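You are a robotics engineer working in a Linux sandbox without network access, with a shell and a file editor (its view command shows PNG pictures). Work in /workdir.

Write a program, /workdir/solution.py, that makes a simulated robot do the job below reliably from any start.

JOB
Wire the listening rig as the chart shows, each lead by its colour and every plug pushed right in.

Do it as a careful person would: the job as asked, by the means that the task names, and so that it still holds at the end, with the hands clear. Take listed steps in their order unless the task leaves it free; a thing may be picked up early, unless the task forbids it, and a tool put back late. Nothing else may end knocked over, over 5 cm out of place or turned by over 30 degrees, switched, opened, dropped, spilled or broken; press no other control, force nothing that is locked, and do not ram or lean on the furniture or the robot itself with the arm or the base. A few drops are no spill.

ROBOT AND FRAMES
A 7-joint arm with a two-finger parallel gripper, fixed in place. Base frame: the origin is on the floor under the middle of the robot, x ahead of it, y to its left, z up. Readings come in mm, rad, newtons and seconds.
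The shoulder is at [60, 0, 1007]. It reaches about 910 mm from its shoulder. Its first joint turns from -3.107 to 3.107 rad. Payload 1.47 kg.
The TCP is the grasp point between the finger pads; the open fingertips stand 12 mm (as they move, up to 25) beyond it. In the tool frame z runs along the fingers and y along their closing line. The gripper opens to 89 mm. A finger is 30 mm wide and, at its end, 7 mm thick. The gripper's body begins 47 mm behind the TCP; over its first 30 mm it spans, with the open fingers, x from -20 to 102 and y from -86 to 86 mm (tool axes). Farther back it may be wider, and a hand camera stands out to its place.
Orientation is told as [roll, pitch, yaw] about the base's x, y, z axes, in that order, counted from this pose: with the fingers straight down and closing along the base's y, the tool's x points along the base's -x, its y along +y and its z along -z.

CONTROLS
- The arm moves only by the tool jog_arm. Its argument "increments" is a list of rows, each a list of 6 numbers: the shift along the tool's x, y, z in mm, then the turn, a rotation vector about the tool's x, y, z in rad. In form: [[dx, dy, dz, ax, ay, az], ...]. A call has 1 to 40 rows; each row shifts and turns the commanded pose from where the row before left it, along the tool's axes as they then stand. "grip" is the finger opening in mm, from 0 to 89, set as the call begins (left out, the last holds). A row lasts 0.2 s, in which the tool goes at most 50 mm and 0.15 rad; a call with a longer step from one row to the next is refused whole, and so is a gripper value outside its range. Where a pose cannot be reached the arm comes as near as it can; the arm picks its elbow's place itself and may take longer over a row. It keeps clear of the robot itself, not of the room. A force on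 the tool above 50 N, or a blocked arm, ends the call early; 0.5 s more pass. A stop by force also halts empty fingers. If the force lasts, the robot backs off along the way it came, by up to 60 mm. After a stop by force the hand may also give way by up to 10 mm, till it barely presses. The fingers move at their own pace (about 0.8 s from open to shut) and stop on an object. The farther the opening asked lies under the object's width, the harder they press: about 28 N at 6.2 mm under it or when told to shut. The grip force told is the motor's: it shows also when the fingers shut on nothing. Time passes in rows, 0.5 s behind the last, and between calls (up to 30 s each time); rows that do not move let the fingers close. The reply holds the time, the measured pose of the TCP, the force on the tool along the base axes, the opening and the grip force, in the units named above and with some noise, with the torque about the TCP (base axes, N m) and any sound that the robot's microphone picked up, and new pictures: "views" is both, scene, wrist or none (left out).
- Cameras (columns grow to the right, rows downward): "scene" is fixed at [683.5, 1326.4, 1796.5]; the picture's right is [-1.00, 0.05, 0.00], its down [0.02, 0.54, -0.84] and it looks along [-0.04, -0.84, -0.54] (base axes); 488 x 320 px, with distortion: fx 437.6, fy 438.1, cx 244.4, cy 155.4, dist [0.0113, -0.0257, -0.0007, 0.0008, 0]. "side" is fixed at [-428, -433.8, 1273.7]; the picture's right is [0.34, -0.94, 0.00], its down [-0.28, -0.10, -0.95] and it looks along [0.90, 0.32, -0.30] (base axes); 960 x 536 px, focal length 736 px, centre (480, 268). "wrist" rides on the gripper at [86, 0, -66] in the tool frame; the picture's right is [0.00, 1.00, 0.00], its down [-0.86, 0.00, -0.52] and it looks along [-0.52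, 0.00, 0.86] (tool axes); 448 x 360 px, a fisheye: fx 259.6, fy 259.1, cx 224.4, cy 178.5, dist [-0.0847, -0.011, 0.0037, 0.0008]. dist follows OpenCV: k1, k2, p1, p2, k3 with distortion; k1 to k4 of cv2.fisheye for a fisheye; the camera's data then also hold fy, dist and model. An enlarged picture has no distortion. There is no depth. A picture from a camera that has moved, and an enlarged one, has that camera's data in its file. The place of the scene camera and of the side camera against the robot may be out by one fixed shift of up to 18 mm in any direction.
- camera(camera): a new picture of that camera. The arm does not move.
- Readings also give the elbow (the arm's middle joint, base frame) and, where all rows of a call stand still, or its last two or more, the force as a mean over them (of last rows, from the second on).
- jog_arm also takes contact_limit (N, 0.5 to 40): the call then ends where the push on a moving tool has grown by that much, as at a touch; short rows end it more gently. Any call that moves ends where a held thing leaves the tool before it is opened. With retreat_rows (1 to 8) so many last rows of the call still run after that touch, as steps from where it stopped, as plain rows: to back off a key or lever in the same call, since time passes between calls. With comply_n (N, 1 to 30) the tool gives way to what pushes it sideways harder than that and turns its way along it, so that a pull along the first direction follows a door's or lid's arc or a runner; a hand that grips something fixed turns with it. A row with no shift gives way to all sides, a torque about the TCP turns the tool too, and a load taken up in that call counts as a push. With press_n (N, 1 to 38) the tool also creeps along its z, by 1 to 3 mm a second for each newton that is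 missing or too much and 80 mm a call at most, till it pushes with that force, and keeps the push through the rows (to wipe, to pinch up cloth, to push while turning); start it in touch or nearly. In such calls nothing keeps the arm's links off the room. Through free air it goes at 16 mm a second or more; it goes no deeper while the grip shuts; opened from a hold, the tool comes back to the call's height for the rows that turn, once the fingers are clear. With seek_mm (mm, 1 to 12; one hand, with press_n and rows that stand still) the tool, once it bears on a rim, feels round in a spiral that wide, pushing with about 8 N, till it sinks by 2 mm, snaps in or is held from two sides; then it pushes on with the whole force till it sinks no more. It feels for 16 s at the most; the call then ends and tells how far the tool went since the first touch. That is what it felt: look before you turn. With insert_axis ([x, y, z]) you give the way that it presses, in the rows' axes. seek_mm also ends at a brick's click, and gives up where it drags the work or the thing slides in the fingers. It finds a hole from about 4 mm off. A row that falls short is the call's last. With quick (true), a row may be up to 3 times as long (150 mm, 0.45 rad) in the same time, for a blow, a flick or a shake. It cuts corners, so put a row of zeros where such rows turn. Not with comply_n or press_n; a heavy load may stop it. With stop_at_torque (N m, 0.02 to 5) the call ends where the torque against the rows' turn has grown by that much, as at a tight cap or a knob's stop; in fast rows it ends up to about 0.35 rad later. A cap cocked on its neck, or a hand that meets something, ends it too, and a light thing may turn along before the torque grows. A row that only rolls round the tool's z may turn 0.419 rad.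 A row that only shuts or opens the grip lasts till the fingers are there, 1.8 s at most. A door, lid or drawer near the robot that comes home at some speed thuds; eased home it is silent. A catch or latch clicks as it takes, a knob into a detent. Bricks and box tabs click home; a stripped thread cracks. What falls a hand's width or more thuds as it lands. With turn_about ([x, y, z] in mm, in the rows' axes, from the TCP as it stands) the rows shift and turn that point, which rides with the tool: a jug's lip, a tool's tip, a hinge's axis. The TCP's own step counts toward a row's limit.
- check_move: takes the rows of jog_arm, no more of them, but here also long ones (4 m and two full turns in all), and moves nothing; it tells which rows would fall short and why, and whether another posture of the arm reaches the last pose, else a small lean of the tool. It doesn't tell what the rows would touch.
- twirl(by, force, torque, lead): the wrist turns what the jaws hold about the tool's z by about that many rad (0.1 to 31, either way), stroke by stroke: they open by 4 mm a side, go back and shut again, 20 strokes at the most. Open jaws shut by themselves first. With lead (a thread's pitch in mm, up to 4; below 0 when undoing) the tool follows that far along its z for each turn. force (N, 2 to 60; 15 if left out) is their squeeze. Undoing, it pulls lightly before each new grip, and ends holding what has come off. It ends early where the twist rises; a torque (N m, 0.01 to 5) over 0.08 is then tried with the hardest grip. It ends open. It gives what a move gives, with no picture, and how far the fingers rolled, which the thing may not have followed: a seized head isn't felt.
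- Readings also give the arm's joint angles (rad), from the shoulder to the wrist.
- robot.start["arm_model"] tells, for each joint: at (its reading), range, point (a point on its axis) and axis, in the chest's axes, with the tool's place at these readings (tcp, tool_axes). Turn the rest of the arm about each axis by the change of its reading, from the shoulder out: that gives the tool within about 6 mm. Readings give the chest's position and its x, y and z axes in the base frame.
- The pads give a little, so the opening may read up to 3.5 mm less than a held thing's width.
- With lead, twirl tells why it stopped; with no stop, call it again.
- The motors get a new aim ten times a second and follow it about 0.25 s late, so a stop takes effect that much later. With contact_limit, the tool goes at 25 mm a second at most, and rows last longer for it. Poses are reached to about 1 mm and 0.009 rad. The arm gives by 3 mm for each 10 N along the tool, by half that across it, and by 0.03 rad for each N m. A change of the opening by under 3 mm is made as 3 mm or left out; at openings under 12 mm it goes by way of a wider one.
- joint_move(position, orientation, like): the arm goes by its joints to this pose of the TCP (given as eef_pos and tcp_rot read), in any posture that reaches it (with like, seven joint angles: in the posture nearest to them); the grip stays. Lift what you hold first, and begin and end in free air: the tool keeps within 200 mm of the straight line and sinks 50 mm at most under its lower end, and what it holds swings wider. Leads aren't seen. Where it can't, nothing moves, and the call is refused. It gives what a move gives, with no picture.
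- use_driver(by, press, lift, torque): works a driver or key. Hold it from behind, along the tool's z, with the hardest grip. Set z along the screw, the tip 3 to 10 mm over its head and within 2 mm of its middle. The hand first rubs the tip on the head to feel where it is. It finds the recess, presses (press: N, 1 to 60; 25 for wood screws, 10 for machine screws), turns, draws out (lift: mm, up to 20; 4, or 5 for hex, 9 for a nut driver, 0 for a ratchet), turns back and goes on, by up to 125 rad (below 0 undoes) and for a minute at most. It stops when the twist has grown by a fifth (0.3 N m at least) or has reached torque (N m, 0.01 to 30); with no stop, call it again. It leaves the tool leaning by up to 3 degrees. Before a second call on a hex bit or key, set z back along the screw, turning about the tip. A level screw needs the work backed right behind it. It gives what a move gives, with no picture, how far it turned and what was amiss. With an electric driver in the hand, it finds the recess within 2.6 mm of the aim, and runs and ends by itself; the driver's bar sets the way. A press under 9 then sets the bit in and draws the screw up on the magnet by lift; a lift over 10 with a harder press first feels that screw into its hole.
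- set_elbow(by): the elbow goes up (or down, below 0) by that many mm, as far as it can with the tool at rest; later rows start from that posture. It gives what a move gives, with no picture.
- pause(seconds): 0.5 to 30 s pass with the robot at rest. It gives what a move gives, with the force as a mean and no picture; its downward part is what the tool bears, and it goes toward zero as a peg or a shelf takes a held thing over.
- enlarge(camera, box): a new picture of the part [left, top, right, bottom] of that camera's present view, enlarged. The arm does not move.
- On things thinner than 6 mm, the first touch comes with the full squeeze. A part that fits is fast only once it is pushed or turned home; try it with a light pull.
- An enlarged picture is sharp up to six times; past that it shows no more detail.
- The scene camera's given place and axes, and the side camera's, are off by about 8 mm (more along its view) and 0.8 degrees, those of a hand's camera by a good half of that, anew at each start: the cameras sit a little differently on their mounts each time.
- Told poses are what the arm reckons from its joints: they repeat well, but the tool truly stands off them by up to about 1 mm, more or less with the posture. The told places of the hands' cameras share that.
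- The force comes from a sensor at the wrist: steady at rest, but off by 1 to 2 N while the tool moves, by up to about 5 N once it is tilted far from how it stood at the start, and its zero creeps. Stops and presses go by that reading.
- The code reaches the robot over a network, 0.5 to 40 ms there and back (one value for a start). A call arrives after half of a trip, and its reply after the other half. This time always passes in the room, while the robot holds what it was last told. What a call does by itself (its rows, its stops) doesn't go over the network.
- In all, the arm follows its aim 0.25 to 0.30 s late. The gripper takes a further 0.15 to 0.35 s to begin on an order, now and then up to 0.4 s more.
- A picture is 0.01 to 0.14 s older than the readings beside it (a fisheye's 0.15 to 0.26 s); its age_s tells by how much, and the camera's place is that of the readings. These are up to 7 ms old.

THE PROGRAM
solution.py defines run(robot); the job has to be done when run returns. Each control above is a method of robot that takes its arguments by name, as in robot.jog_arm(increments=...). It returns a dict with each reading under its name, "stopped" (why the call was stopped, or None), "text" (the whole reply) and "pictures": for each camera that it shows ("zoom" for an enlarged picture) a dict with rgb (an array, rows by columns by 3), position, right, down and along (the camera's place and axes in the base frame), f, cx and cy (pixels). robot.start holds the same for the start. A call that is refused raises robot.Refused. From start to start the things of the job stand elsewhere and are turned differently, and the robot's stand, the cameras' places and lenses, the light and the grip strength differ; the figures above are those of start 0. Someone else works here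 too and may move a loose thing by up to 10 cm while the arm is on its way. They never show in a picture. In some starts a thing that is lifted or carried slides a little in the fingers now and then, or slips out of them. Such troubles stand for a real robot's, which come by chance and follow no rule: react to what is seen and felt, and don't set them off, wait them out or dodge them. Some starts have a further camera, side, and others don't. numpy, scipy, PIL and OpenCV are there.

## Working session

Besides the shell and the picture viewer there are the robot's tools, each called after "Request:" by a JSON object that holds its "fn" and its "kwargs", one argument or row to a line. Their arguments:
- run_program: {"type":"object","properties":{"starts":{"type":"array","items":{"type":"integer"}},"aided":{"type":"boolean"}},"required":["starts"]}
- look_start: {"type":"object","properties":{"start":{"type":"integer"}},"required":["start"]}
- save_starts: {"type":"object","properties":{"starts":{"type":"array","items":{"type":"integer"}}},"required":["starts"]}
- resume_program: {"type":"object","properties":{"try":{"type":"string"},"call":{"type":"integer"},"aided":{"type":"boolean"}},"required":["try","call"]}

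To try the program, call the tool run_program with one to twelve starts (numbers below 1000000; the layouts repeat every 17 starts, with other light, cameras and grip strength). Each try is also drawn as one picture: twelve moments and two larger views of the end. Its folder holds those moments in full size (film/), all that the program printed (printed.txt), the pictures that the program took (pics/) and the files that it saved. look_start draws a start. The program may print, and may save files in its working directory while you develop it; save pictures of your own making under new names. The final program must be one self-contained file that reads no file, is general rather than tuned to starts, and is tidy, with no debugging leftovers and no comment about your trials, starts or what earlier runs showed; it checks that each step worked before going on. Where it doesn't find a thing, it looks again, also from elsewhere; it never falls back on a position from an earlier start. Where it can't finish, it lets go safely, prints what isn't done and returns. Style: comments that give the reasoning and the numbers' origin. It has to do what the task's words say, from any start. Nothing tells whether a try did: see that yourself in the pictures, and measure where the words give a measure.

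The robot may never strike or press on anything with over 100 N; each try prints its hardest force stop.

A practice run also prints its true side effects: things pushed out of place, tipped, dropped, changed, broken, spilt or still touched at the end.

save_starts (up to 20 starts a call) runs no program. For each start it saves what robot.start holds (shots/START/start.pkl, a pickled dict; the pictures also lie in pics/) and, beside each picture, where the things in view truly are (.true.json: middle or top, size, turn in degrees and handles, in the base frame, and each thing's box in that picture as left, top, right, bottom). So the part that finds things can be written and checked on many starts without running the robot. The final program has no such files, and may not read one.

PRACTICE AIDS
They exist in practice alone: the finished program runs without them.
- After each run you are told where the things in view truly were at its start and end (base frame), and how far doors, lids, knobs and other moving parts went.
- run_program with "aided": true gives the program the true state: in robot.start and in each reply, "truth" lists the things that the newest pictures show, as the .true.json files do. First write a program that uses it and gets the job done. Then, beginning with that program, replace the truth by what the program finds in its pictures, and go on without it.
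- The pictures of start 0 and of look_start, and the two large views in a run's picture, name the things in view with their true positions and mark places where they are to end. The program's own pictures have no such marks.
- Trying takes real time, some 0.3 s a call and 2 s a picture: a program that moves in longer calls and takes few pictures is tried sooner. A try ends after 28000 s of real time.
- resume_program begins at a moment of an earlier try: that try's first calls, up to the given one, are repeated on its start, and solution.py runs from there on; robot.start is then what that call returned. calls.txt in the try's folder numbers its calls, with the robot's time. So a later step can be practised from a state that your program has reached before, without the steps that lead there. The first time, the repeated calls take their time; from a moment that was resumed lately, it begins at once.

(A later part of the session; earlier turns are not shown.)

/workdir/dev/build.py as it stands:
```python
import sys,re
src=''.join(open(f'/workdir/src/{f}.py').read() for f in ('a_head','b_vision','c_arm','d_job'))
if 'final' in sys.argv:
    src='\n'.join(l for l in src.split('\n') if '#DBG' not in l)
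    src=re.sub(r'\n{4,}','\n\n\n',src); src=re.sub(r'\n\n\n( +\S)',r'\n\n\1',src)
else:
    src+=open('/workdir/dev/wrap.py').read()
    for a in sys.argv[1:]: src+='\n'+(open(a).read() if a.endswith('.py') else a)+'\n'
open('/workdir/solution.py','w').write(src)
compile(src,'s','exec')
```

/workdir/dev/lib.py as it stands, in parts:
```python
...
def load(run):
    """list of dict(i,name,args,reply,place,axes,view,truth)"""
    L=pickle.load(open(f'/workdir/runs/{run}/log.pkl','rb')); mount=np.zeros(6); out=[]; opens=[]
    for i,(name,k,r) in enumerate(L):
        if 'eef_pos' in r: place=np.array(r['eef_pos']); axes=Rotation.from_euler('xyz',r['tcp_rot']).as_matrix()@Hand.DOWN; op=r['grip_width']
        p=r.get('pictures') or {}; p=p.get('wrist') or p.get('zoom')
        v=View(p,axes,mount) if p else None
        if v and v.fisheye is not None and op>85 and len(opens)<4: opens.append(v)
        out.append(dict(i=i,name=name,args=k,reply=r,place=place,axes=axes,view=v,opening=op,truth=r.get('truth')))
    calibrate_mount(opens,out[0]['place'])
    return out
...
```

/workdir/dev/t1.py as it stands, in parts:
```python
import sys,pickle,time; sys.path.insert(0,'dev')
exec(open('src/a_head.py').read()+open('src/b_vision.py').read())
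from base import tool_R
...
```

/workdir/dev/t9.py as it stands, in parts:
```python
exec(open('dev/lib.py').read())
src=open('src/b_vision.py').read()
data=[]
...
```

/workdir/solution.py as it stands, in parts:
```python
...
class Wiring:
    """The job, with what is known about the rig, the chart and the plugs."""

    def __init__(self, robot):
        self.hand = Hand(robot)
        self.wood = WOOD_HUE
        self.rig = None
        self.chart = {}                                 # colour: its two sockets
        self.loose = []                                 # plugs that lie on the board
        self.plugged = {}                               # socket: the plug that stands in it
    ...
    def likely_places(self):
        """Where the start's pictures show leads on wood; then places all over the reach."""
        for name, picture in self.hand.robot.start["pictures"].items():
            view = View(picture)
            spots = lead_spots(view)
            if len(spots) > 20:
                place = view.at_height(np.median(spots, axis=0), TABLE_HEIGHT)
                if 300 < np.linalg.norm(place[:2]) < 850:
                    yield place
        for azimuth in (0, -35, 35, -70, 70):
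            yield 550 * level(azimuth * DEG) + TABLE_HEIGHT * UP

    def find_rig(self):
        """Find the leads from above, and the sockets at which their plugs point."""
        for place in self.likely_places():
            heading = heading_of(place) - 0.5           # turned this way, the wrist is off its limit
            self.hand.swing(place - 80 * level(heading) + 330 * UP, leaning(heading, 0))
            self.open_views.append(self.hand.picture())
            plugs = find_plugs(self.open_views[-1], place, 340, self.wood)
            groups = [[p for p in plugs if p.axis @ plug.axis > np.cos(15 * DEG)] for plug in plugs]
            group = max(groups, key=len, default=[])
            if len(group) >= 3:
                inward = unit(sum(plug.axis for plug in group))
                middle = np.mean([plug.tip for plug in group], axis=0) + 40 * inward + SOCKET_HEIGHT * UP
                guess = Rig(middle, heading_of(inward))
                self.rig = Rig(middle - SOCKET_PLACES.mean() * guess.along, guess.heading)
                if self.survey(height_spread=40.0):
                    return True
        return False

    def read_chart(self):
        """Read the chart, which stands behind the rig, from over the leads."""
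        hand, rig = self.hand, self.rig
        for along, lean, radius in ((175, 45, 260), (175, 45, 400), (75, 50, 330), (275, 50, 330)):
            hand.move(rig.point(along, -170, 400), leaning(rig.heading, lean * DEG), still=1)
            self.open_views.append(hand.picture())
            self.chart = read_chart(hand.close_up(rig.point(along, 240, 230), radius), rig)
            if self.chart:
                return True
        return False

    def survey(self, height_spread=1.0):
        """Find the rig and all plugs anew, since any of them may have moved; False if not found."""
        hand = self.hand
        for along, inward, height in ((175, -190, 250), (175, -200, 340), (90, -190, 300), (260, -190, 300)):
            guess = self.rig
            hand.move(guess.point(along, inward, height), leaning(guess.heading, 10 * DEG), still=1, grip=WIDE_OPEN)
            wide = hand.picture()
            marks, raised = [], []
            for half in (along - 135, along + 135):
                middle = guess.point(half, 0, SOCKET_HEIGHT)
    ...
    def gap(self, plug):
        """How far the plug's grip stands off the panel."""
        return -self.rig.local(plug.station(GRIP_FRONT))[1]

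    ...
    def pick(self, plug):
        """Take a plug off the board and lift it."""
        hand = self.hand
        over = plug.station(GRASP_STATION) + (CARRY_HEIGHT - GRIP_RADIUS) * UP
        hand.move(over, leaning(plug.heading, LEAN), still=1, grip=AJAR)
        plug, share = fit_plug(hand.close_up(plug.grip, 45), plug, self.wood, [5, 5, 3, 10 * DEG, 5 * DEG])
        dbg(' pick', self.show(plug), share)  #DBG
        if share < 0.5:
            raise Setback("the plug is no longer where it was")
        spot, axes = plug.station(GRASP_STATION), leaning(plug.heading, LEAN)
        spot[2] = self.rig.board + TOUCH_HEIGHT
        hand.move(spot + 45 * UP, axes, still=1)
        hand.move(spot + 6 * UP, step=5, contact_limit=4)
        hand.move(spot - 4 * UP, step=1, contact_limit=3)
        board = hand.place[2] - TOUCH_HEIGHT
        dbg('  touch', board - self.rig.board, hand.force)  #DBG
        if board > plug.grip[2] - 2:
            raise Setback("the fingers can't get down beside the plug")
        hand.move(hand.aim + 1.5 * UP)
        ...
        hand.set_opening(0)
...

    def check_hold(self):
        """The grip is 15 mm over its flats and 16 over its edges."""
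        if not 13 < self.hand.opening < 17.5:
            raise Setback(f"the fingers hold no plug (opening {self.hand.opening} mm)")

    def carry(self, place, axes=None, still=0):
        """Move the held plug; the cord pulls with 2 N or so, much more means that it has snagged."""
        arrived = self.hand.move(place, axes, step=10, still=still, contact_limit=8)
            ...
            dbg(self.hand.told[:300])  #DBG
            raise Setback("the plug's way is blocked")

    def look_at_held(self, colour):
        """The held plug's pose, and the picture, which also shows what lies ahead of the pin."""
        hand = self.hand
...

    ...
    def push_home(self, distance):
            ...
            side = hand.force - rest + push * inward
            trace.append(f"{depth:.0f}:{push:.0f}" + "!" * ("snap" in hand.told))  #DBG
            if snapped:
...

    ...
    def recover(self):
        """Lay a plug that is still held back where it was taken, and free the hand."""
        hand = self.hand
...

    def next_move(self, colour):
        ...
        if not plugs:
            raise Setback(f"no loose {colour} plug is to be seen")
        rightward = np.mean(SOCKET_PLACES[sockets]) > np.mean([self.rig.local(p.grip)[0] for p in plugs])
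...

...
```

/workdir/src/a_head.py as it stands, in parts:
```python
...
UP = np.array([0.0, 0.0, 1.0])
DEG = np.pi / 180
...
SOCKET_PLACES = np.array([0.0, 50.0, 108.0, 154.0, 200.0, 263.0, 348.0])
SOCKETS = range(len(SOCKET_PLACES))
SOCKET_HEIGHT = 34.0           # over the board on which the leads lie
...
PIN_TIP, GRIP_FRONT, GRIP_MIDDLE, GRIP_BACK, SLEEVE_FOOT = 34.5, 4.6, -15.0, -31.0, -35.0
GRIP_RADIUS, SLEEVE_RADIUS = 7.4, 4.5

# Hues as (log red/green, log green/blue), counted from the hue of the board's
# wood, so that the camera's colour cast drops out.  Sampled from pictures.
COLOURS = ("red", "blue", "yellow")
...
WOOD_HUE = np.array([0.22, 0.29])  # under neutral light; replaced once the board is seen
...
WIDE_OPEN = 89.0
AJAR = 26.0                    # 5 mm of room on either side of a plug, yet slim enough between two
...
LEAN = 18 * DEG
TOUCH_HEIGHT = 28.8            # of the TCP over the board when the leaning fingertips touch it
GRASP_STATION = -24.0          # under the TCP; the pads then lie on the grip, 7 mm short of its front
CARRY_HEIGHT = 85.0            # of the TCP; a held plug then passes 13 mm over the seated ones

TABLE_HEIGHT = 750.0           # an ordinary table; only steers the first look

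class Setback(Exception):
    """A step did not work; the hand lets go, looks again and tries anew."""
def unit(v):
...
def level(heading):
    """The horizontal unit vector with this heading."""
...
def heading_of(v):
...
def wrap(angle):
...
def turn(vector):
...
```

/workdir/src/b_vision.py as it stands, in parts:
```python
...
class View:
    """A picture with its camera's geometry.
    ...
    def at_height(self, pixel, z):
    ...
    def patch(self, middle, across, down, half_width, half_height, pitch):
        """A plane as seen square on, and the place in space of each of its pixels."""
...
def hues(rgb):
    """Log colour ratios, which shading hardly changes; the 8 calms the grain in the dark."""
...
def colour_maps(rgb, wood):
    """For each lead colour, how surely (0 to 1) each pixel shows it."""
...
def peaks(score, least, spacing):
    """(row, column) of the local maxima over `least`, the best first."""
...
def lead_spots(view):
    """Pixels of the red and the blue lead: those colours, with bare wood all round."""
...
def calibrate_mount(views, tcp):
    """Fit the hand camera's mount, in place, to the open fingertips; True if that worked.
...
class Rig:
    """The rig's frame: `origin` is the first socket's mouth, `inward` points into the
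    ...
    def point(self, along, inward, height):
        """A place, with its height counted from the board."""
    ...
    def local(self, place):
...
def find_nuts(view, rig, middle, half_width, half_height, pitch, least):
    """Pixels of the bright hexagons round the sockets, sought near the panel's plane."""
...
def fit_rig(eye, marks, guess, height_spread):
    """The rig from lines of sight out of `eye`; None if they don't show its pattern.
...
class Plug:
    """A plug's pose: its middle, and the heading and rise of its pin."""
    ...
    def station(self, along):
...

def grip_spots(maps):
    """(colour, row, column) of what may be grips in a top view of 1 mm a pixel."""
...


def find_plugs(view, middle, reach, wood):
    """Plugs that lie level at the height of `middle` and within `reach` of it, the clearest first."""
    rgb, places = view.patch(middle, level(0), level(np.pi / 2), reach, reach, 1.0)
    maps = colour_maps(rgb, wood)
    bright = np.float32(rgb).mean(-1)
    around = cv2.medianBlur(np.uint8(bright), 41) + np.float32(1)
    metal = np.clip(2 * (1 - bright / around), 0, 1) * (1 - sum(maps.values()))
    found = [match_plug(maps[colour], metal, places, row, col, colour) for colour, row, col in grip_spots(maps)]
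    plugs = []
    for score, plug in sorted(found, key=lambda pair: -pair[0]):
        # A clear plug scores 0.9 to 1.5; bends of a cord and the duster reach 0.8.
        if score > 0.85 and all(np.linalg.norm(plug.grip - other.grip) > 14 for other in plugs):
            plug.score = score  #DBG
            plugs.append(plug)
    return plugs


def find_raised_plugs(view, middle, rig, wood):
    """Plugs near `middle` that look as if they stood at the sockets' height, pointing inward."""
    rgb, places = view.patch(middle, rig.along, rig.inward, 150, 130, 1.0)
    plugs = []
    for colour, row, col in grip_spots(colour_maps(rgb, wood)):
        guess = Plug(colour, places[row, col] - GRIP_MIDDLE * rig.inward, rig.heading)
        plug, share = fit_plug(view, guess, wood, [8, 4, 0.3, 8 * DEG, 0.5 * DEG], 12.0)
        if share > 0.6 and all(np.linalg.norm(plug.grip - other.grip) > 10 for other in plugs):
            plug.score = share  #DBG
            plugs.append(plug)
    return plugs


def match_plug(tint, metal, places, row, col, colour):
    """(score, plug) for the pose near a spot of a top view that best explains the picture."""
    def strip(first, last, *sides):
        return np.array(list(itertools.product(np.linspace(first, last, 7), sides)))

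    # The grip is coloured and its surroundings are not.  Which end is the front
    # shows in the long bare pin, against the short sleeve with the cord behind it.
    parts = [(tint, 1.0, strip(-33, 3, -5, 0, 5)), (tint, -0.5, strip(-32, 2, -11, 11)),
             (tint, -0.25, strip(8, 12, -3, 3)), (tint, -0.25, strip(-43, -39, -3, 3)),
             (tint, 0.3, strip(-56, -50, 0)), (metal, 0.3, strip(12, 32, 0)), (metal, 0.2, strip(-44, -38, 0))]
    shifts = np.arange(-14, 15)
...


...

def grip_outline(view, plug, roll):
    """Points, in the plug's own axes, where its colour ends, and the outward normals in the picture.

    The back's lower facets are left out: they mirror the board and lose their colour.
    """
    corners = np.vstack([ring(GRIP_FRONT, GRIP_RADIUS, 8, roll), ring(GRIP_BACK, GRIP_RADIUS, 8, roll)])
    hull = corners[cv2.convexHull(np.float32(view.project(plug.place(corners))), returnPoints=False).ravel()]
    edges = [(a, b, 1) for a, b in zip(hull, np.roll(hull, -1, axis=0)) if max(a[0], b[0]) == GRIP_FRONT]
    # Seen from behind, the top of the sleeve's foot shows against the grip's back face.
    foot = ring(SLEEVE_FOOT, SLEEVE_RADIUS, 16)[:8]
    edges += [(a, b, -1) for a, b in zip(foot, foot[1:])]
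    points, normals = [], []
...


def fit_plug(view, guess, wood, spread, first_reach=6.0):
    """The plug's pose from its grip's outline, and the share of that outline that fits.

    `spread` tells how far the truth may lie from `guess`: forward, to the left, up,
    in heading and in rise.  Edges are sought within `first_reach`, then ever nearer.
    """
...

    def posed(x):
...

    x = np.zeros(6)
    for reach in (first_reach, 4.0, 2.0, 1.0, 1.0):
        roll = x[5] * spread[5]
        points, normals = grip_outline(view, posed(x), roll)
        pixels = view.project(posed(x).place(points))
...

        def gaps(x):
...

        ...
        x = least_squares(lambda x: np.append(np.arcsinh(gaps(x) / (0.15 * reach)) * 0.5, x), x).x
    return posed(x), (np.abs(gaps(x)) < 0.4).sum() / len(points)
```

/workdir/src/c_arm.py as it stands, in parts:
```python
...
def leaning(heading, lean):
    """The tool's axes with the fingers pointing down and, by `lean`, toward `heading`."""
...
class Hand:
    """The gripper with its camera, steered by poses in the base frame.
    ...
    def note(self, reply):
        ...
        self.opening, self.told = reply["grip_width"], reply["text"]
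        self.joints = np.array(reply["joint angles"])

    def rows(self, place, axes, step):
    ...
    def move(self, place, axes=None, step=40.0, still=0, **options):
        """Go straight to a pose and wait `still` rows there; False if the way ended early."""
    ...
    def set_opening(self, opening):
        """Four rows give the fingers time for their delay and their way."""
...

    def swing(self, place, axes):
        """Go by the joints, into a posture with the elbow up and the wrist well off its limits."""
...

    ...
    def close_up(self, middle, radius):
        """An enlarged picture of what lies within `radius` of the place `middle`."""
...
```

```bash
cd /workdir && python3 - <<'E'
s=open('src/b_vision.py').read()
i=s.index("def grip_spots("); j=s.index("def match_plug(")
s=s[:i]+'''def find_plugs(view, middle, reach, wood):
    """Plugs that lie level at the height of `middle` and within `reach` of it, the clearest first."""
    rgb, places = view.patch(middle, level(0), level(np.pi / 2), reach, reach, 1.0)
    maps = colour_maps(rgb, wood)
    bright = np.float32(rgb).mean(-1)
    around = cv2.medianBlur(np.uint8(bright), 41) + np.float32(1)
    metal = np.clip(2 * (1 - bright / around), 0, 1) * (1 - sum(maps.values()))
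    # Only a grip is thick enough to fill a square of 9 mm; a cord fills half.
    found = [match_plug(maps[colour], metal, places, row, col, colour) for colour in COLOURS
             for row, col in peaks(cv2.blur(maps[colour], (9, 9)), 0.6, 12)[:12]]
    plugs = []
    for score, plug in sorted(found, key=lambda pair: -pair[0]):
        # A clear plug scores 0.9 to 1.5; bends of a cord and the duster reach 0.8.
        if score > 0.85 and all(np.linalg.norm(plug.grip - other.grip) > 14 for other in plugs):
            plug.score = score  #DBG
            plugs.append(plug)
    return plugs


def find_raised_plugs(view, middle, rig, wood):
    """Plugs near `middle` that look as if they stood at the sockets' height, pointing inward."""
    rgb, places = view.patch(middle + GRIP_RADIUS * UP, rig.along, rig.inward, 160, 140, 1.0)
    # The front of a grip, at 1 mm a pixel: colour behind, and none ahead or to the sides.
    inward, along = np.mgrid[-25:26, -14:15]
    inside = (abs(along) <= 4) & (inward < 0)
    ahead = (abs(along) <= 4) & (inward > 0) & (inward < 8)
    beside = (abs(along) >= 12) & (inward < 0)
    kernel = np.float32(inside / inside.sum() - ahead / ahead.sum() - beside / beside.sum())
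    plugs = []
    for colour, tint in colour_maps(rgb, wood).items():
        for row, col in peaks(cv2.filter2D(tint, -1, kernel), 0.6, 12)[:6]:
            guess = Plug(colour, places[row, col] - GRIP_RADIUS * UP - GRIP_FRONT * rig.inward, rig.heading)
            plug, share = fit_plug(view, guess, wood, [3, 3, 0.3, 5 * DEG, 0.5 * DEG])
            plug.score = share  #DBG
            if share > 0.55:
                plugs.append(plug)
    return plugs


'''+s[j:]
s=s.replace("def grip_outline(view, plug, roll):","def grip_outline(view, plug, roll, held):")
s=s.replace('''    The back's lower facets are left out: they mirror the board and lose their colour.
''','''    The back's lower facets are left out: they mirror the board and lose their colour.
    So are the sides of a held plug, which lie in the fingers' shadow.
''')
s=s.replace('''if max(a[0], b[0]) == GRIP_FRONT]
''','''if max(a[0], b[0]) == GRIP_FRONT]
    if held:
        edges = [(a, b, sign) for a, b, sign in edges if a[0] == b[0] and min(a[2], b[2]) > 0]
''')
s=s.replace("def fit_plug(view, guess, wood, spread, first_reach=6.0):","def fit_plug(view, guess, wood, spread, held=False):")
s=s.replace("  Edges are sought within `first_reach`, then ever nearer.","")
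s=s.replace("for reach in (first_reach, 4.0, 2.0, 1.0, 1.0):","for reach in (7.0, 4.0, 2.0, 1.0, 1.0):               # how far off an edge is sought")
s=s.replace("grip_outline(view, posed(x), roll)","grip_outline(view, posed(x), roll, held)")
s=s.replace("(np.abs(gaps(x)) < 0.4).sum()","(np.abs(gaps(x)) < 0.3 + 0.7 / per_mm).sum()")
open('src/b_vision.py','w').write(s)
s=open('src/c_arm.py').read()
s=s.replace('''        self.joints = np.array(reply["joint angles"])
''','''        self.torque = np.array(reply["wrist_torque"], float)
''')
s=s.replace('''    def swing(''','''    def feel_for_hole(self, direction):
        """Let the robot feel round in a spiral for a hole that lies within 5 mm."""
        self.note(self.robot.jog_arm(increments=[[0.0] * 6] * 3, press_n=6, seek_mm=5,
                                     insert_axis=(direction @ self.aim_axes).tolist()))
        self.aim, self.aim_axes = self.place, self.axes

    def swing(''')
open('src/c_arm.py','w').write(s)
s=open('src/a_head.py').read()
s=s.replace("GRIP_RADIUS, SLEEVE_RADIUS = 7.4, 4.5\n","GRIP_RADIUS, SLEEVE_RADIUS = 7.4, 4.5\nPIN_LENGTH = PIN_TIP - GRIP_FRONT\n")
s=s.replace("GRASP_STATION =","GRASP_RISE = TOUCH_HEIGHT + 1.5 - GRIP_RADIUS   # of the TCP over the axis of a held plug\nGRASP_STATION =")
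s=s.replace("TABLE_HEIGHT =","PUSH_LIMIT = 20.0              # a plug takes 9 to 16 N; the rig itself slides at about 25 N\n\nTABLE_HEIGHT =")
open('src/a_head.py','w').write(s)
E
cat > src/d_job.py <<'E'
# ---------------------------------------------------------------- the job

FLIP = False  #DBG


def dbg(*a):  #DBG
    print(*[np.round(x, 1) if isinstance(x, (np.ndarray, float, tuple)) else x for x in a])  #DBG


class Wiring:
    """The job, with what is known about the rig, the chart and the plugs."""

    def __init__(self, robot):
        self.hand = Hand(robot)
        self.wood = WOOD_HUE
        self.rig = None
        self.chart = {}                                 # colour: its two sockets
        self.loose = []                                 # plugs seen lying on the board
        self.standing = {}                              # socket: the plug seen standing in it
        self.home = set()                               # sockets in which a plug was felt to go home
        self.open_views = [self.hand.first_view]        # pictures that show the open fingers
        self.taken_at = None                            # the hand's pose as it took the plug it holds

    def show(self, plug):  #DBG
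        return f"{plug.colour[0]}{np.round(self.rig.local(plug.middle), 1)}{wrap(plug.heading - self.rig.heading) / DEG:.1f},{plug.rise / DEG:.1f} {getattr(plug, 'score', 0):.2f}".replace('  ', ' ')  #DBG

    # -------- looking

    def likely_places(self):
        """Where the start's pictures show leads on wood; then places all over the reach."""
        for picture in self.hand.robot.start["pictures"].values():
            view = View(picture)
            spots = lead_spots(view)
            if len(spots) > 20:
                place = view.at_height(np.median(spots, axis=0), TABLE_HEIGHT)
                if 300 < np.linalg.norm(place[:2]) < 850:
                    yield place
        for azimuth in (0, -35, 35, -70, 70):
            yield 550 * level(azimuth * DEG) + TABLE_HEIGHT * UP

    def find_rig(self):
        """Find the leads from above, and the sockets at which their plugs point."""
        for place in self.likely_places():
            heading = heading_of(place) - 0.5           # turned this way, the wrist is off its limit
            self.hand.swing(place - 80 * level(heading) + 330 * UP, leaning(heading, 0))
            self.open_views.append(self.hand.picture())
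            plugs = find_plugs(self.open_views[-1], place, 340, self.wood)
            groups = [[p for p in plugs if p.axis @ plug.axis > np.cos(15 * DEG)] for plug in plugs]
            group = max(groups, key=len, default=[])
            if len(group) >= 3:
                inward = unit(sum(plug.axis for plug in group))
                middle = np.mean([plug.tip for plug in group], axis=0) + 40 * inward + SOCKET_HEIGHT * UP
                guess = Rig(middle, heading_of(inward))
                self.rig = Rig(middle - SOCKET_PLACES.mean() * guess.along, guess.heading)
                if self.survey(height_spread=40.0):
                    return True
        return False

    def read_chart(self):
        """Read the chart, which stands behind the rig, from over the leads."""
        hand, rig = self.hand, self.rig
        for along, lean, radius in ((175, 45, 260), (175, 45, 400), (75, 50, 330), (275, 50, 330)):
            hand.move(rig.point(along, -170, 400), leaning(rig.heading, lean * DEG), still=1)
            self.open_views.append(hand.picture())
            self.chart = read_chart(hand.close_up(rig.point(along, 240, 230), radius), rig)
            if self.chart:
                return True
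        return False

    def survey(self, height_spread=1.0):
        """Find the rig and all plugs anew, since any of them may have moved; False if not found."""
        hand, guess = self.hand, self.rig
        for along, inward, height in ((175, -190, 250), (175, -200, 340), (90, -190, 300), (260, -190, 300)):
            hand.move(guess.point(along, inward, height), leaning(guess.heading, 10 * DEG), still=1, grip=WIDE_OPEN)
            wide = hand.picture()
            nuts, raised = [], []
            for half in (along - 135, along + 135):
                middle = guess.point(half, 0, SOCKET_HEIGHT)
                view = hand.close_up(middle, 0.6 * height)
                nuts += [view.ray(pixel) for pixel in find_nuts(view, guess, middle, 170, 110, 0.7, 0.6)[:8]]
                raised += find_raised_plugs(view, middle, guess, self.wood) if self.chart else []
            marks = [(ray, SOCKETS) for ray in nuts]
            marks += [(unit(p.station(GRIP_FRONT) - wide.place), self.chart[p.colour]) for p in raised]
            rig = fit_rig(wide.place, marks, guess, height_spread)
            if rig:
                break
        else:
            return False
        self.rig = rig
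        self.open_views.append(wide)
        board, _ = wide.patch(rig.point(175, -130, 0), rig.along, rig.inward, 170, 110, 2.0)
        self.wood = np.median(hues(board), axis=(0, 1))
        self.standing = {}
        for plug, socket in itertools.product(raised, SOCKETS):
            if abs((plug.tip - rig.socket(socket)) @ rig.along) < 4 and -5 < self.gap(plug) < PIN_LENGTH - 3:
                self.standing[socket] = plug
        # A socket whose nut shows has no plug right in it, whatever was felt.
        self.home -= {socket for socket in SOCKETS for ray in nuts
                      if np.linalg.norm(np.cross(rig.socket(socket) - wide.place, ray)) < 2.5}
        self.home -= {socket for socket, plug in self.standing.items() if self.gap(plug) > 4}
        # A plug in a socket would also pass for one that lies farther along the line of sight.
        self.loose = [plug for plug in find_plugs(wide, rig.point(175, -110, GRIP_RADIUS), 340, self.wood)
                      if rig.local(plug.grip)[1] < -5 and all(
                          np.linalg.norm(np.cross(other.grip - wide.place, unit(plug.grip - wide.place))) > 10
                          or other.colour != plug.colour for other in self.standing.values())]
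        dbg(' survey', rig.origin, rig.heading / DEG, len(marks), self.home, {k: (round(float(self.gap(p)), 1), round(float(p.score), 1)) for k, p in self.standing.items()}, *[self.show(p) for p in self.loose])  #DBG
        return True

    def gap(self, plug):
        """How far the plug's grip stands off the panel."""
        return -self.rig.local(plug.station(GRIP_FRONT))[1]

    def look_closely(self, plug):
        """Bring the hand over a plug, ready to take it, and return the plug's exact pose."""
        over = plug.station(GRASP_STATION) + 75 * UP
        self.hand.move(over, leaning(plug.heading, LEAN), still=1, grip=AJAR)
        plug, share = fit_plug(self.hand.close_up(plug.grip, 45), plug, self.wood, [5, 5, 3, 10 * DEG, 5 * DEG])
        dbg(' close', self.show(plug), share)  #DBG
        if share < 0.5:
            raise Setback("the plug is not where it seemed to be")
        return plug

    def look_at_held(self, colour):
        """The held plug's pose, and the picture, which also shows what lies ahead of the pin."""
        hand = self.hand
        heading = heading_of(hand.axes[:, 1]) - np.pi / 2
        middle = hand.place + hand.axes @ leaning(0, LEAN).T @ [-GRASP_STATION, 0, -GRASP_RISE]
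        guess = Plug(colour, middle, heading, np.arcsin(hand.axes[:, 2] @ level(heading)) - LEAN)
        view = hand.close_up(guess.station(-5), 36)
        # The pads leave the plug free to slide and to tip only within their own plane.
        plug, share = fit_plug(view, guess, self.wood, [2.5, 0.5, 2.5, 0.5 * DEG, 8 * DEG], held=True)
        dbg('  held', (plug.grip - guess.grip) @ guess.frame.T, (plug.heading - guess.heading) / DEG, (plug.rise - guess.rise) / DEG, share, hand.opening)  #DBG
        if share < 0.5 or abs(plug.rise) > 12 * DEG:
            raise Setback("the plug lies badly in the fingers")
        return plug, view

    # -------- taking and carrying a plug

    def pick(self, plug):
        """Take a plug off the board and lift it."""
        hand = self.hand
        plug = self.look_closely(plug)
        spot = plug.station(GRASP_STATION)
        spot[2] = self.rig.board + TOUCH_HEIGHT
        hand.move(spot + 45 * UP, leaning(plug.heading, LEAN), still=1)
        hand.move(spot + 6 * UP, step=5, contact_limit=4)
        hand.move(spot - 4 * UP, step=1, contact_limit=3)
        fingertips = hand.place[2] - TOUCH_HEIGHT
        dbg('  touch', fingertips - self.rig.board, hand.force)  #DBG
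        if fingertips > plug.grip[2] - 2:
            raise Setback("the fingers can't get down beside the plug")
        hand.move(hand.aim + 1.5 * UP)
        self.taken_at = hand.aim, hand.aim_axes
        hand.set_opening(0)
        self.check_hold()
        # Drawn back first, the pin comes out from under a cord that lies over it.
        self.carry(hand.aim - 20 * level(plug.heading) + 6 * UP)
        self.carry(hand.aim + (self.rig.board + CARRY_HEIGHT - hand.aim[2]) * UP)

    def check_hold(self):
        """The grip is 15 mm over its flats and 16 over its edges."""
        if not 13 < self.hand.opening < 17.5:
            raise Setback(f"the fingers hold no plug (opening {self.hand.opening} mm)")

    def carry(self, place, axes=None, still=0):
        """Move the held plug; the cord pulls with 2 N or so, much more means that it has snagged."""
        arrived = self.hand.move(place, axes, step=10, still=still, contact_limit=8)
        if not arrived:  #DBG
            dbg('  stop', np.array(self.rig.local(self.hand.place)), self.hand.force, self.hand.told.split('\n')[-1][:100])  #DBG
        self.check_hold()
        if not arrived:
            raise Setback("the plug's way is blocked")

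    def let_go(self):
        hand = self.hand
        hand.set_opening(AJAR)
        self.taken_at = None
        hand.move(hand.aim + 40 * UP - 12 * self.rig.inward, step=10)

    def recover(self):
        """Lay a plug that is still held back where it was taken, and free the hand."""
        hand = self.hand
        if self.taken_at and hand.opening > 10 and np.linalg.norm(hand.place - self.taken_at[0]) > 5:
            place, axes = self.taken_at
            hand.move(hand.aim + (self.rig.board + CARRY_HEIGHT - hand.aim[2]) * UP, step=10, contact_limit=8)
            hand.move(place + (hand.aim[2] - place[2]) * UP, axes, step=10, contact_limit=8)
            hand.move(hand.aim + (place[2] - hand.aim[2]) * UP, step=5, contact_limit=3)
        self.let_go()

    # -------- plugging in

    def line_up(self, colour, socket):
        """Bring the held plug onto the socket's axis, its tip `STAND_OFF` before the mouth."""
        hand, rig = self.hand, self.rig
        # With the tip 40 mm away, the socket's nut shows just over it.
        stand = rig.socket(socket) + (GRASP_STATION - PIN_TIP - 40) * rig.inward + GRASP_RISE * UP
        self.carry(stand + (rig.board + CARRY_HEIGHT - stand[2]) * UP, leaning(rig.heading, LEAN))
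        self.carry(stand, still=1)
        plug, view = self.look_at_held(colour)
        mouth = rig.socket(socket)
        nuts = find_nuts(view, rig, mouth, 8, 8, 0.25, 0.6)
        if nuts:
            # The picture gives the line of sight; the place along it is the survey's.
            ray = view.ray(nuts[0])
            mouth = view.place + ray * (ray @ (mouth - view.place))
        dbg('  nut', len(nuts), np.array(rig.local(mouth)) - rig.local(rig.socket(socket)), 'shift', (mouth - plug.tip) @ np.array([rig.along, rig.inward, UP]).T)  #DBG
        # The pin starts a degree high, since the wrist gives that much under the push.
        levelling = turn(rig.along * np.clip(DEG - plug.rise, -5 * DEG, 8 * DEG))
        place = mouth - STAND_OFF * rig.inward + levelling @ (hand.place - plug.tip)
        self.carry(place, levelling @ hand.aim_axes, still=2)

    def push(self, depth, rest):
        """Push the held plug on from this depth of its pin; True once it has snapped home.

        `rest` holds the force and torque read with the hand free.  The hand yields to side
        forces and to torques about the pin, or the pin would bind at twice the force.
        """
        hand, inward = self.hand, self.rig.inward
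        mouth = hand.place - depth * inward             # the TCP's place with the tip at the mouth
        push, side, twist, stalls, sought, snapped = 0.0, np.zeros(3), np.zeros(3), 0, False, False
        trace = []  #DBG
        while stalls < len(WIGGLE) and depth < PIN_LENGTH + 7:
            step = 2.5 if push < 8 else 1.5 if push < PUSH_LIMIT - 2 else 0.0
            rotation = np.clip(0.05 * twist, -0.01, 0.01) if push > 6 else np.zeros(3)
            if step == 0:
                rotation = (WIGGLE[stalls][0] * self.rig.along + WIGGLE[stalls][1] * UP) * DEG
                stalls += 1
            pin = hand.place + (PIN_TIP - GRASP_STATION - max(depth, 0) / 2) * inward - GRASP_RISE * UP
            # 0.3 mm/N is what the arm gives, so one step about cancels a side force.
            hand.move(pin + turn(rotation) @ (hand.aim - pin) + step * inward + 0.3 * side,
                      turn(rotation) @ hand.aim_axes, still=2)
            self.check_hold()
            force = hand.force - rest[0]
            depth, push = (hand.place - mouth) @ inward, -force @ inward
            side = force + push * inward
            twist = hand.torque - rest[1] - np.cross(pin - hand.place, force) / 1000
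            twist -= inward * (twist @ inward)
            trace.append(f"{depth:.0f}:{push:.0f}" + "!" * ("snap" in hand.told))  #DBG
            if snapped:                                 # that was one more step, onto the stop
                break
            snapped = "snap" in hand.told
            if depth < 4 and push > 6:                  # the pin has met the nut or the panel
                if sought:
                    break
                hand.feel_for_hole(inward)
                trace.append('seek')  #DBG
                depth, push, side, sought = (hand.place - mouth) @ inward, 0.0, np.zeros(3), True
        dbg('  push', ' '.join(trace), 'drift', (hand.place - mouth) @ np.array([self.rig.along, UP]).T, np.arcsin(hand.axes[:, 2] @ inward) / DEG)  #DBG
        hand.move(hand.place, still=1)                  # takes the load off
        if depth < 4:
            self.carry(mouth - 40 * inward)
            raise Setback("the pin missed the socket")
        # A plug that sticks part way stays there: pulling it out would drag the rig along.
        self.let_go()
        return snapped

    def plug_in(self, plug, socket):
        self.pick(plug)
        self.line_up(plug.colour, socket)
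        if not self.push(-STAND_OFF, (self.hand.force, self.hand.torque)):
            raise Setback("the plug stuck before it was home")
        self.home.add(socket)

    def push_again(self, socket):
        """Take a fresh grip on a plug that stands part way in its socket, and push it home."""
        hand, rig = self.hand, self.rig
        plug = self.look_closely(self.standing[socket])
        spot, depth = plug.station(GRASP_STATION) + GRASP_RISE * UP, PIN_LENGTH - self.gap(plug)
        hand.move(spot + 30 * UP, leaning(rig.heading, LEAN))
        if not hand.move(spot, step=5, still=2, contact_limit=4):
            raise Setback("the fingers can't get down beside the plug")
        rest = hand.force, hand.torque
        hand.set_opening(0)
        self.check_hold()
        # A plug that was home already can't snap again; it shows no gap and doesn't yield.
        if not self.push(depth, rest) and self.gap(plug) > 1.5:
            raise Setback("the plug stuck before it was home")
        self.home.add(socket)

    # -------- the order of work

    def moves(self, colour):
        """(way, plug, socket) for this lead's loose plugs, the shortest way first.

        The left plug is meant for the left socket, so that the cord isn't twisted.
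        """
        sockets = [s for s in sorted(self.chart[colour]) if s not in self.home and s not in self.standing]
        plugs = [plug for plug in self.loose if plug.colour == colour][:len(sockets)]
        plugs.sort(key=lambda plug: plug.grip @ self.rig.along)
        if FLIP and colour == "yellow" and len(plugs) == 2: plugs = plugs[::-1]  #DBG
        pairs = zip(plugs, sockets) if len(plugs) == len(sockets) else itertools.product(plugs, sockets)
        return sorted(((np.linalg.norm(plug.tip - self.rig.socket(socket)), plug, socket) for plug, socket in pairs),
                      key=lambda move: move[0])

    def advance(self, colour):
        """Seat one more plug of this lead."""
        for socket in self.chart[colour]:
            if socket in self.standing and socket not in self.home:
                dbg(colour, 'again', socket)  #DBG
                return self.push_again(socket)
        moves = self.moves(colour)
        if not moves:
            raise Setback(f"no loose {colour} plug is to be seen")
        dbg(colour, moves[0][2])  #DBG
        self.plug_in(*moves[0][1:])

    def run(self):
        if not (self.find_rig() and self.read_chart()):
            print("Not done: no rig or chart")
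            return
        ok = calibrate_mount(self.open_views, self.hand.first_place)
        dbg('mount', ok, self.hand.mount[:3], self.chart)  #DBG
        self.survey(height_spread=8.0)
        # The lead with the longest way goes first, while no seated plugs are in its way.
        order = sorted(COLOURS, key=lambda colour: -sum(move[0] for move in self.moves(colour)))
        for colour in order * 2:
            for _ in range(4):
                if self.home.issuperset(self.chart[colour]):
                    break
                try:
                    self.advance(colour)
                except Setback as setback:
                    print(f"Setback with the {colour} lead: {setback}")
                    self.recover()
                self.survey()
        print("Home:", self.home)


def run(robot):
    Wiring(robot).run()
E
python3 - <<'E'
s=open('/workdir/src/a_head.py').read()
s=s.replace("PUSH_LIMIT =","STAND_OFF = 6.0                # of the pin's tip before the push: three times the error of a picture\n# Turns (nose up, nose left; degrees) with which a pin that has caught is worked free.\nWIGGLE = [(1, 0), (1, 0), (-2, 1), (0, -2), (-1, 1), (-1, 0), (2, 0), (0, 0)]\nPUSH_LIMIT =")
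open('/workdir/src/a_head.py','w').write(s)
E
python3 dev/build.py
```

```text
(no output)
```

Request:
{"fn": "run_program", "kwargs": {
  "starts": [0,1,2,4,5,6,7,8],
  "aided": true
}}

```text
start 0: the program ran to its end; ended at 408 s after 298 calls; force stops 0; side effects: none; picture: runs/013_start0/film.png
truly, at the start (base frame, mm): red lead middle [595.0, 62.0, 757.0]; red plug middle [688.0, 19.0, 761.0], turned -137.0 degrees; red plug middle [633.0, -33.0, 761.0], turned -137.0 degrees; blue lead middle [471.0, -32.0, 757.0]; blue plug middle [597.0, -67.0, 761.0], turned -137.0 degrees; blue plug middle [499.0, -160.0, 761.0], turned -137.0 degrees; yellow lead middle [682.0, 144.0, 757.0]; yellow plug middle [775.0, 101.0, 761.0], turned -137.0 degrees; yellow plug middle [720.0, 50.0, 761.0], turned -137.0 degrees
truly, at the end (base frame, mm): red lead middle [695.0, 61.0, 782.0]; red plug middle [782.0, 11.0, 788.0], turned -137.0 degrees; red plug middle [739.0, -29.0, 788.0], turned -136.0 degrees; blue lead middle [565.0, -52.0, 773.0]; blue plug middle [706.0, -60.0, 788.0], turned -137.0 degrees; blue plug middle [566.0, -194.0, 788.0], turned -137.0 degrees; yellow lead middle [584.0, -45.0, 781.0]; yellow plug middle [673.0, -92.0, 788.0], turned -137.0 degrees; yellow plug middle [627.0, -136.0, 788.0], turned -136.0 degrees; listening rig middle [639.0, -32.0, 817.0], turned -137.0 degrees; wiring chart middle [844.0, -282.0, 933.0], turned -134.0 degrees
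Setback with the yellow lead: the fingers hold no plug (opening 12.7 mm)
Setback with the yellow lead: the fingers hold no plug (opening 12.7 mm)
Home: {1, 2, 3, 4, 5, 6}

start 1: the program ran to its end; ended at 483 s after 363 calls; force stops 0; side effects: none; picture: runs/013_start1/film.png
truly, at the start (base frame, mm): red lead middle [575.0, 17.0, 757.0]; red plug middle [669.0, -24.0, 761.0], turned -136.0 degrees; red plug middle [615.0, -77.0, 761.0], turned -136.0 degrees; blue lead middle [453.0, -79.0, 757.0]; blue plug middle [579.0, -112.0, 761.0], turned -136.0 degrees; blue plug middle [483.0, -206.0, 761.0], turned -136.0 degrees; yellow lead middle [661.0, 101.0, 757.0]; yellow plug middle [754.0, 59.0, 761.0], turned -136.0 degrees; yellow plug middle [701.0, 7.0, 761.0], turned -136.0 degrees; listening rig middle [620.0, -75.0, 817.0], turned -136.0 degrees
truly, at the end (base frame, mm): red lead middle [627.0, -3.0, 770.0]; red plug middle [721.0, -71.0, 788.0], turned -136.0 degrees; red plug middle [620.0, -96.0, 762.0], turned -155.0 degrees; blue lead middle [497.0, -105.0, 765.0]; blue plug middle [613.0, -116.0, 761.0], turned -133.0 degrees; blue plug middle [550.0, -239.0, 788.0], turned -136.0 degrees; yellow lead middle [580.0, -81.0, 781.0]; yellow plug middle [655.0, -135.0, 788.0], turned -136.0 degrees; yellow plug middle [610.0, -179.0, 788.0], turned -136.0 degrees; listening rig middle [620.0, -75.0, 817.0], turned -136.0 degrees; wiring chart middle [820.0, -327.0, 933.0], turned -133.0 degrees
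the blue lead: the fingers can't get down beside the plug
Setback with the blue lead: the fingers can't get down beside the plug
Setback with the red lead: the fingers can't get down beside the plug
Setback with the red lead: the fingers can't get down beside the plug
Setback with the red lead: the fingers can't get down beside the plug
Setback with the red lead: no loose red plug is to be seen
Setback with the blue lead: the fingers can't get down beside the plug
Setback with the blue lead: the fingers can't get down beside the plug
Setback with the blue lead: the fingers can't get down beside the plug
Setback with the blue lead: the fingers can't get down beside the plug
Home: {2, 4, 5, 6}

start 2: the program ran to its end; ended at 516 s after 369 calls; force stops 1, the hardest at 50 N; side effects: none; picture: runs/013_start2/film.png
truly, at the start (base frame, mm): red lead middle [490.0, -181.0, 757.0]; red plug middle [527.0, -276.0, 761.0], turned -180.0 degrees; red plug middle [452.0, -276.0, 761.0], turned -180.0 degrees; blue lead middle [335.0, -164.0, 757.0]; blue plug middle [402.0, -276.0, 761.0], turned -180.0 degrees; blue plug middle [267.0, -276.0, 761.0], turned -180.0 degrees; yellow lead middle [610.0, -181.0, 757.0]; yellow plug middle [647.0, -276.0, 761.0], turned -180.0 degrees; yellow plug middle [572.0, -276.0, 761.0], turned -180.0 degrees
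truly, at the end (base frame, mm): red lead middle [511.0, -121.0, 759.0]; red plug middle [549.0, -213.0, 762.0], turned -177.0 degrees; red plug middle [510.0, -214.0, 762.0], turned -158.0 degrees; blue lead middle [392.0, -150.0, 771.0]; blue plug middle [451.0, -261.0, 762.0], turned 177.0 degrees; blue plug middle [314.0, -262.0, 788.0], turned 169.0 degrees; yellow lead middle [464.0, -201.0, 780.0]; yellow plug middle [460.0, -292.0, 788.0], turned 168.0 degrees; yellow plug middle [398.0, -279.0, 788.0], turned 168.0 degrees; listening rig middle [490.0, -230.0, 817.0], turned 168.0 degrees
way is blocked
Setback with the blue lead: the fingers can't get down beside the plug
Setback with the blue lead: the plug's way is blocked
Setback with the blue lead: the plug's way is blocked
Setback with the red lead: the plug's way is blocked
Setback with the red lead: the plug's way is blocked
Setback with the red lead: the plug's way is blocked
Setback with the red lead: the plug's way is blocked
Setback with the blue lead: the fingers can't get down beside the plug
Setback with the blue lead: the plug is not where it seemed to be
Setback with the blue lead: the fingers can't get down beside the plug
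Setback with the blue lead: the fingers can't get down beside the plug
Home: {4, 5, 6}

start 4: the program ran to its end; ended at 361 s after 270 calls; force stops 0; side effects: none; picture: runs/013_start4/film.png
truly, at the start (base frame, mm): red lead middle [572.0, 161.0, 757.0]; red plug middle [668.0, 126.0, 761.0], turned -132.0 degrees; red plug middle [618.0, 70.0, 761.0], turned -132.0 degrees; blue lead middle [456.0, 56.0, 757.0]; blue plug middle [585.0, 32.0, 761.0], turned -132.0 degrees; blue plug middle [495.0, -69.0, 761.0], turned -132.0 degrees; yellow lead middle [652.0, 251.0, 757.0]; yellow plug middle [748.0, 216.0, 761.0], turned -132.0 degrees; yellow plug middle [698.0, 160.0, 761.0], turned -132.0 degrees; listening rig middle [623.0, 72.0, 817.0], turned -132.0 degrees; wiring chart middle [829.0, -187.0, 933.0], turned -143.0 degrees
truly, at the end (base frame, mm): red lead middle [672.0, 169.0, 781.0]; red plug middle [762.0, 127.0, 788.0], turned -132.0 degrees; red plug middle [724.0, 83.0, 788.0], turned -131.0 degrees; blue lead middle [552.0, 45.0, 774.0]; blue plug middle [693.0, 49.0, 788.0], turned -132.0 degrees; blue plug middle [565.0, -96.0, 788.0], turned -132.0 degrees; yellow lead middle [570.0, 53.0, 780.0]; yellow plug middle [663.0, 14.0, 788.0], turned -132.0 degrees; yellow plug middle [621.0, -33.0, 788.0], turned -131.0 degrees; listening rig middle [624.0, 72.0, 817.0], turned -132.0 degrees
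Home: {1, 2, 3, 4, 5, 6}

start 5: the program ran to its end; ended at 453 s after 342 calls; force stops 0; side effects: none; picture: runs/013_start5/film.png
truly, at the start (base frame, mm): red lead middle [525.0, 127.0, 757.0]; red plug middle [618.0, 84.0, 761.0], turned -136.0 degrees; red plug middle [563.0, 33.0, 761.0], turned -136.0 degrees; blue lead middle [401.0, 33.0, 757.0]; blue plug middle [527.0, -2.0, 761.0], turned -136.0 degrees; blue plug middle [429.0, -95.0, 761.0], turned -136.0 degrees; yellow lead middle [612.0, 210.0, 757.0]; yellow plug middle [705.0, 167.0, 761.0], turned -136.0 degrees; yellow plug middle [650.0, 115.0, 761.0], turned -136.0 degrees; listening rig middle [569.0, 34.0, 817.0], turned -136.0 degrees; wiring chart middle [785.0, -211.0, 933.0], turned -135.0 degrees
truly, at the end (base frame, mm): red lead middle [515.0, 108.0, 758.0]; red plug middle [601.0, 69.0, 762.0], turned -135.0 degrees; red plug middle [585.0, 40.0, 762.0], turned -114.0 degrees; blue lead middle [495.0, 12.0, 771.0]; blue plug middle [636.0, 5.0, 788.0], turned -136.0 degrees; blue plug middle [496.0, -128.0, 788.0], turned -137.0 degrees; yellow lead middle [524.0, 26.0, 779.0]; yellow plug middle [603.0, -26.0, 788.0], turned -137.0 degrees; yellow plug middle [557.0, -70.0, 788.0], turned -137.0 degrees; listening rig middle [569.0, 34.0, 817.0], turned -136.0 degrees
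ead: the fingers can't get down beside the plug
Setback with the red lead: the plug's way is blocked
Setback with the red lead: the plug's way is blocked
Setback with the red lead: the fingers can't get down beside the plug
Setback with the red lead: the fingers can't get down beside the plug
Setback with the blue lead: the plug's way is blocked
Setback with the blue lead: the plug's way is blocked
Setback with the red lead: the fingers can't get down beside the plug
Setback with the red lead: the fingers can't get down beside the plug
Setback with the red lead: the fingers can't get down beside the plug
Setback with the red lead: the fingers can't get down beside the plug
Home: {3, 4, 5, 6}

start 6: the program ran to its end; ended at 487 s after 353 calls; force stops 0; side effects: none; picture: runs/013_start6/film.png
truly, at the start (base frame, mm): red lead middle [484.0, 64.0, 757.0]; red plug middle [578.0, 23.0, 761.0], turned -135.0 degrees; red plug middle [525.0, -30.0, 761.0], turned -135.0 degrees; blue lead middle [362.0, -34.0, 757.0]; blue plug middle [489.0, -65.0, 761.0], turned -135.0 degrees; blue plug middle [394.0, -161.0, 761.0], turned -135.0 degrees; yellow lead middle [569.0, 149.0, 757.0]; yellow plug middle [663.0, 108.0, 761.0], turned -135.0 degrees; yellow plug middle [610.0, 55.0, 761.0], turned -135.0 degrees; listening rig middle [530.0, -28.0, 817.0], turned -135.0 degrees; wiring chart middle [744.0, -226.0, 933.0], turned -136.0 degrees
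truly, at the end (base frame, mm): red lead middle [452.0, 140.0, 758.0]; red plug middle [533.0, 87.0, 762.0], turned -143.0 degrees; red plug middle [503.0, 57.0, 762.0], turned -128.0 degrees; blue lead middle [358.0, 43.0, 766.0]; blue plug middle [477.0, 30.0, 762.0], turned -133.0 degrees; blue plug middle [397.0, -97.0, 788.0], turned -144.0 degrees; yellow lead middle [452.0, 54.0, 781.0]; yellow plug middle [517.0, -10.0, 788.0], turned -144.0 degrees; yellow plug middle [466.0, -47.0, 788.0], turned -144.0 degrees; listening rig middle [491.0, 54.0, 817.0], turned -144.0 degrees
's way is blocked
Setback with the blue lead: the plug's way is blocked
Setback with the blue lead: the plug's way is blocked
Setback with the red lead: the fingers can't get down beside the plug
Setback with the red lead: the fingers can't get down beside the plug
Setback with the red lead: the fingers can't get down beside the plug
Setback with the red lead: the fingers can't get down beside the plug
Setback with the blue lead: the fingers can't get down beside the plug
Setback with the blue lead: the fingers can't get down beside the plug
Setback with the blue lead: the plug is not where it seemed to be
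Setback with the blue lead: the fingers can't get down beside the plug
Home: {4, 5, 6}

start 7: the program ran to its end; ended at 534 s after 379 calls; force stops 0; side effects: none; picture: runs/013_start7/film.png
truly, at the start (base frame, mm): red lead middle [556.0, 16.0, 757.0]; red plug middle [651.0, -21.0, 761.0], turned -133.0 degrees; red plug middle [600.0, -76.0, 761.0], turned -133.0 degrees; blue lead middle [438.0, -85.0, 757.0]; blue plug middle [565.0, -112.0, 761.0], turned -133.0 degrees; blue plug middle [473.0, -211.0, 761.0], turned -133.0 degrees; yellow lead middle [638.0, 104.0, 757.0]; yellow plug middle [733.0, 66.0, 761.0], turned -133.0 degrees; yellow plug middle [682.0, 12.0, 761.0], turned -133.0 degrees; listening rig middle [605.0, -74.0, 817.0], turned -133.0 degrees; wiring chart middle [817.0, -287.0, 933.0], turned -133.0 degrees
truly, at the end (base frame, mm): red lead middle [605.0, -21.0, 771.0]; red plug middle [705.0, -65.0, 788.0], turned -133.0 degrees; red plug middle [608.0, -129.0, 762.0], turned -155.0 degrees; blue lead middle [533.0, -99.0, 774.0]; blue plug middle [674.0, -99.0, 788.0], turned -134.0 degrees; blue plug middle [541.0, -241.0, 788.0], turned -133.0 degrees; yellow lead middle [588.0, -107.0, 792.0]; yellow plug middle [642.0, -133.0, 788.0], turned -133.0 degrees; yellow plug middle [599.0, -178.0, 788.0], turned -133.0 degrees; listening rig middle [605.0, -74.0, 817.0], turned -133.0 degrees; wiring chart middle [817.0, -287.0, 933.0], turned -133.0 degrees
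Setback with the yellow lead: the fingers hold no plug (opening 12.1 mm)
Setback with the red lead: the plug's way is blocked
Setback with the red lead: the plug's way is blocked
Setback with the red lead: the plug's way is blocked
Setback with the blue lead: the plug's way is blocked
Setback with the blue lead: the plug's way is blocked
Setback with the blue lead: no loose blue plug is to be seen
Setback with the red lead: the fingers can't get down beside the plug
Setback with the red lead: the plug's way is blocked
Setback with the red lead: the fingers can't get down beside the plug
Setback with the red lead: the fingers can't get down beside the plug
Home: {2, 3, 4, 5, 6}

start 8: the program ran to its end; ended at 375 s after 275 calls; force stops 0; side effects: none; picture: runs/013_start8/film.png
truly, at the start (base frame, mm): red lead middle [493.0, -350.0, 757.0]; red plug middle [530.0, -445.0, 761.0], turned -180.0 degrees; red plug middle [455.0, -445.0, 761.0], turned -180.0 degrees; blue lead middle [337.0, -334.0, 757.0]; blue plug middle [405.0, -446.0, 761.0], turned -180.0 degrees; blue plug middle [270.0, -446.0, 761.0], turned -180.0 degrees; yellow lead middle [612.0, -350.0, 757.0]; yellow plug middle [650.0, -445.0, 761.0], turned -180.0 degrees; yellow plug middle [575.0, -445.0, 761.0], turned -180.0 degrees; listening rig middle [460.0, -448.0, 817.0], turned -180.0 degrees
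truly, at the end (base frame, mm): red lead middle [565.0, -420.0, 781.0]; red plug middle [594.0, -515.0, 788.0], turned -180.0 degrees; red plug middle [536.0, -515.0, 788.0], turned -180.0 degrees; blue lead middle [392.0, -413.0, 774.0]; blue plug middle [490.0, -515.0, 788.0], turned -180.0 degrees; blue plug middle [296.0, -516.0, 788.0], turned 180.0 degrees; yellow lead middle [411.0, -421.0, 780.0]; yellow plug middle [444.0, -516.0, 788.0], turned -180.0 degrees; yellow plug middle [381.0, -516.0, 788.0], turned -180.0 degrees; listening rig middle [460.0, -448.0, 817.0], turned -180.0 degrees; wiring chart middle [443.0, -754.0, 933.0], turned 180.0 degrees
Setback with the yellow lead: the fingers hold no plug (opening 12.8 mm)
Home: {1, 2, 3, 4, 5, 6}
```

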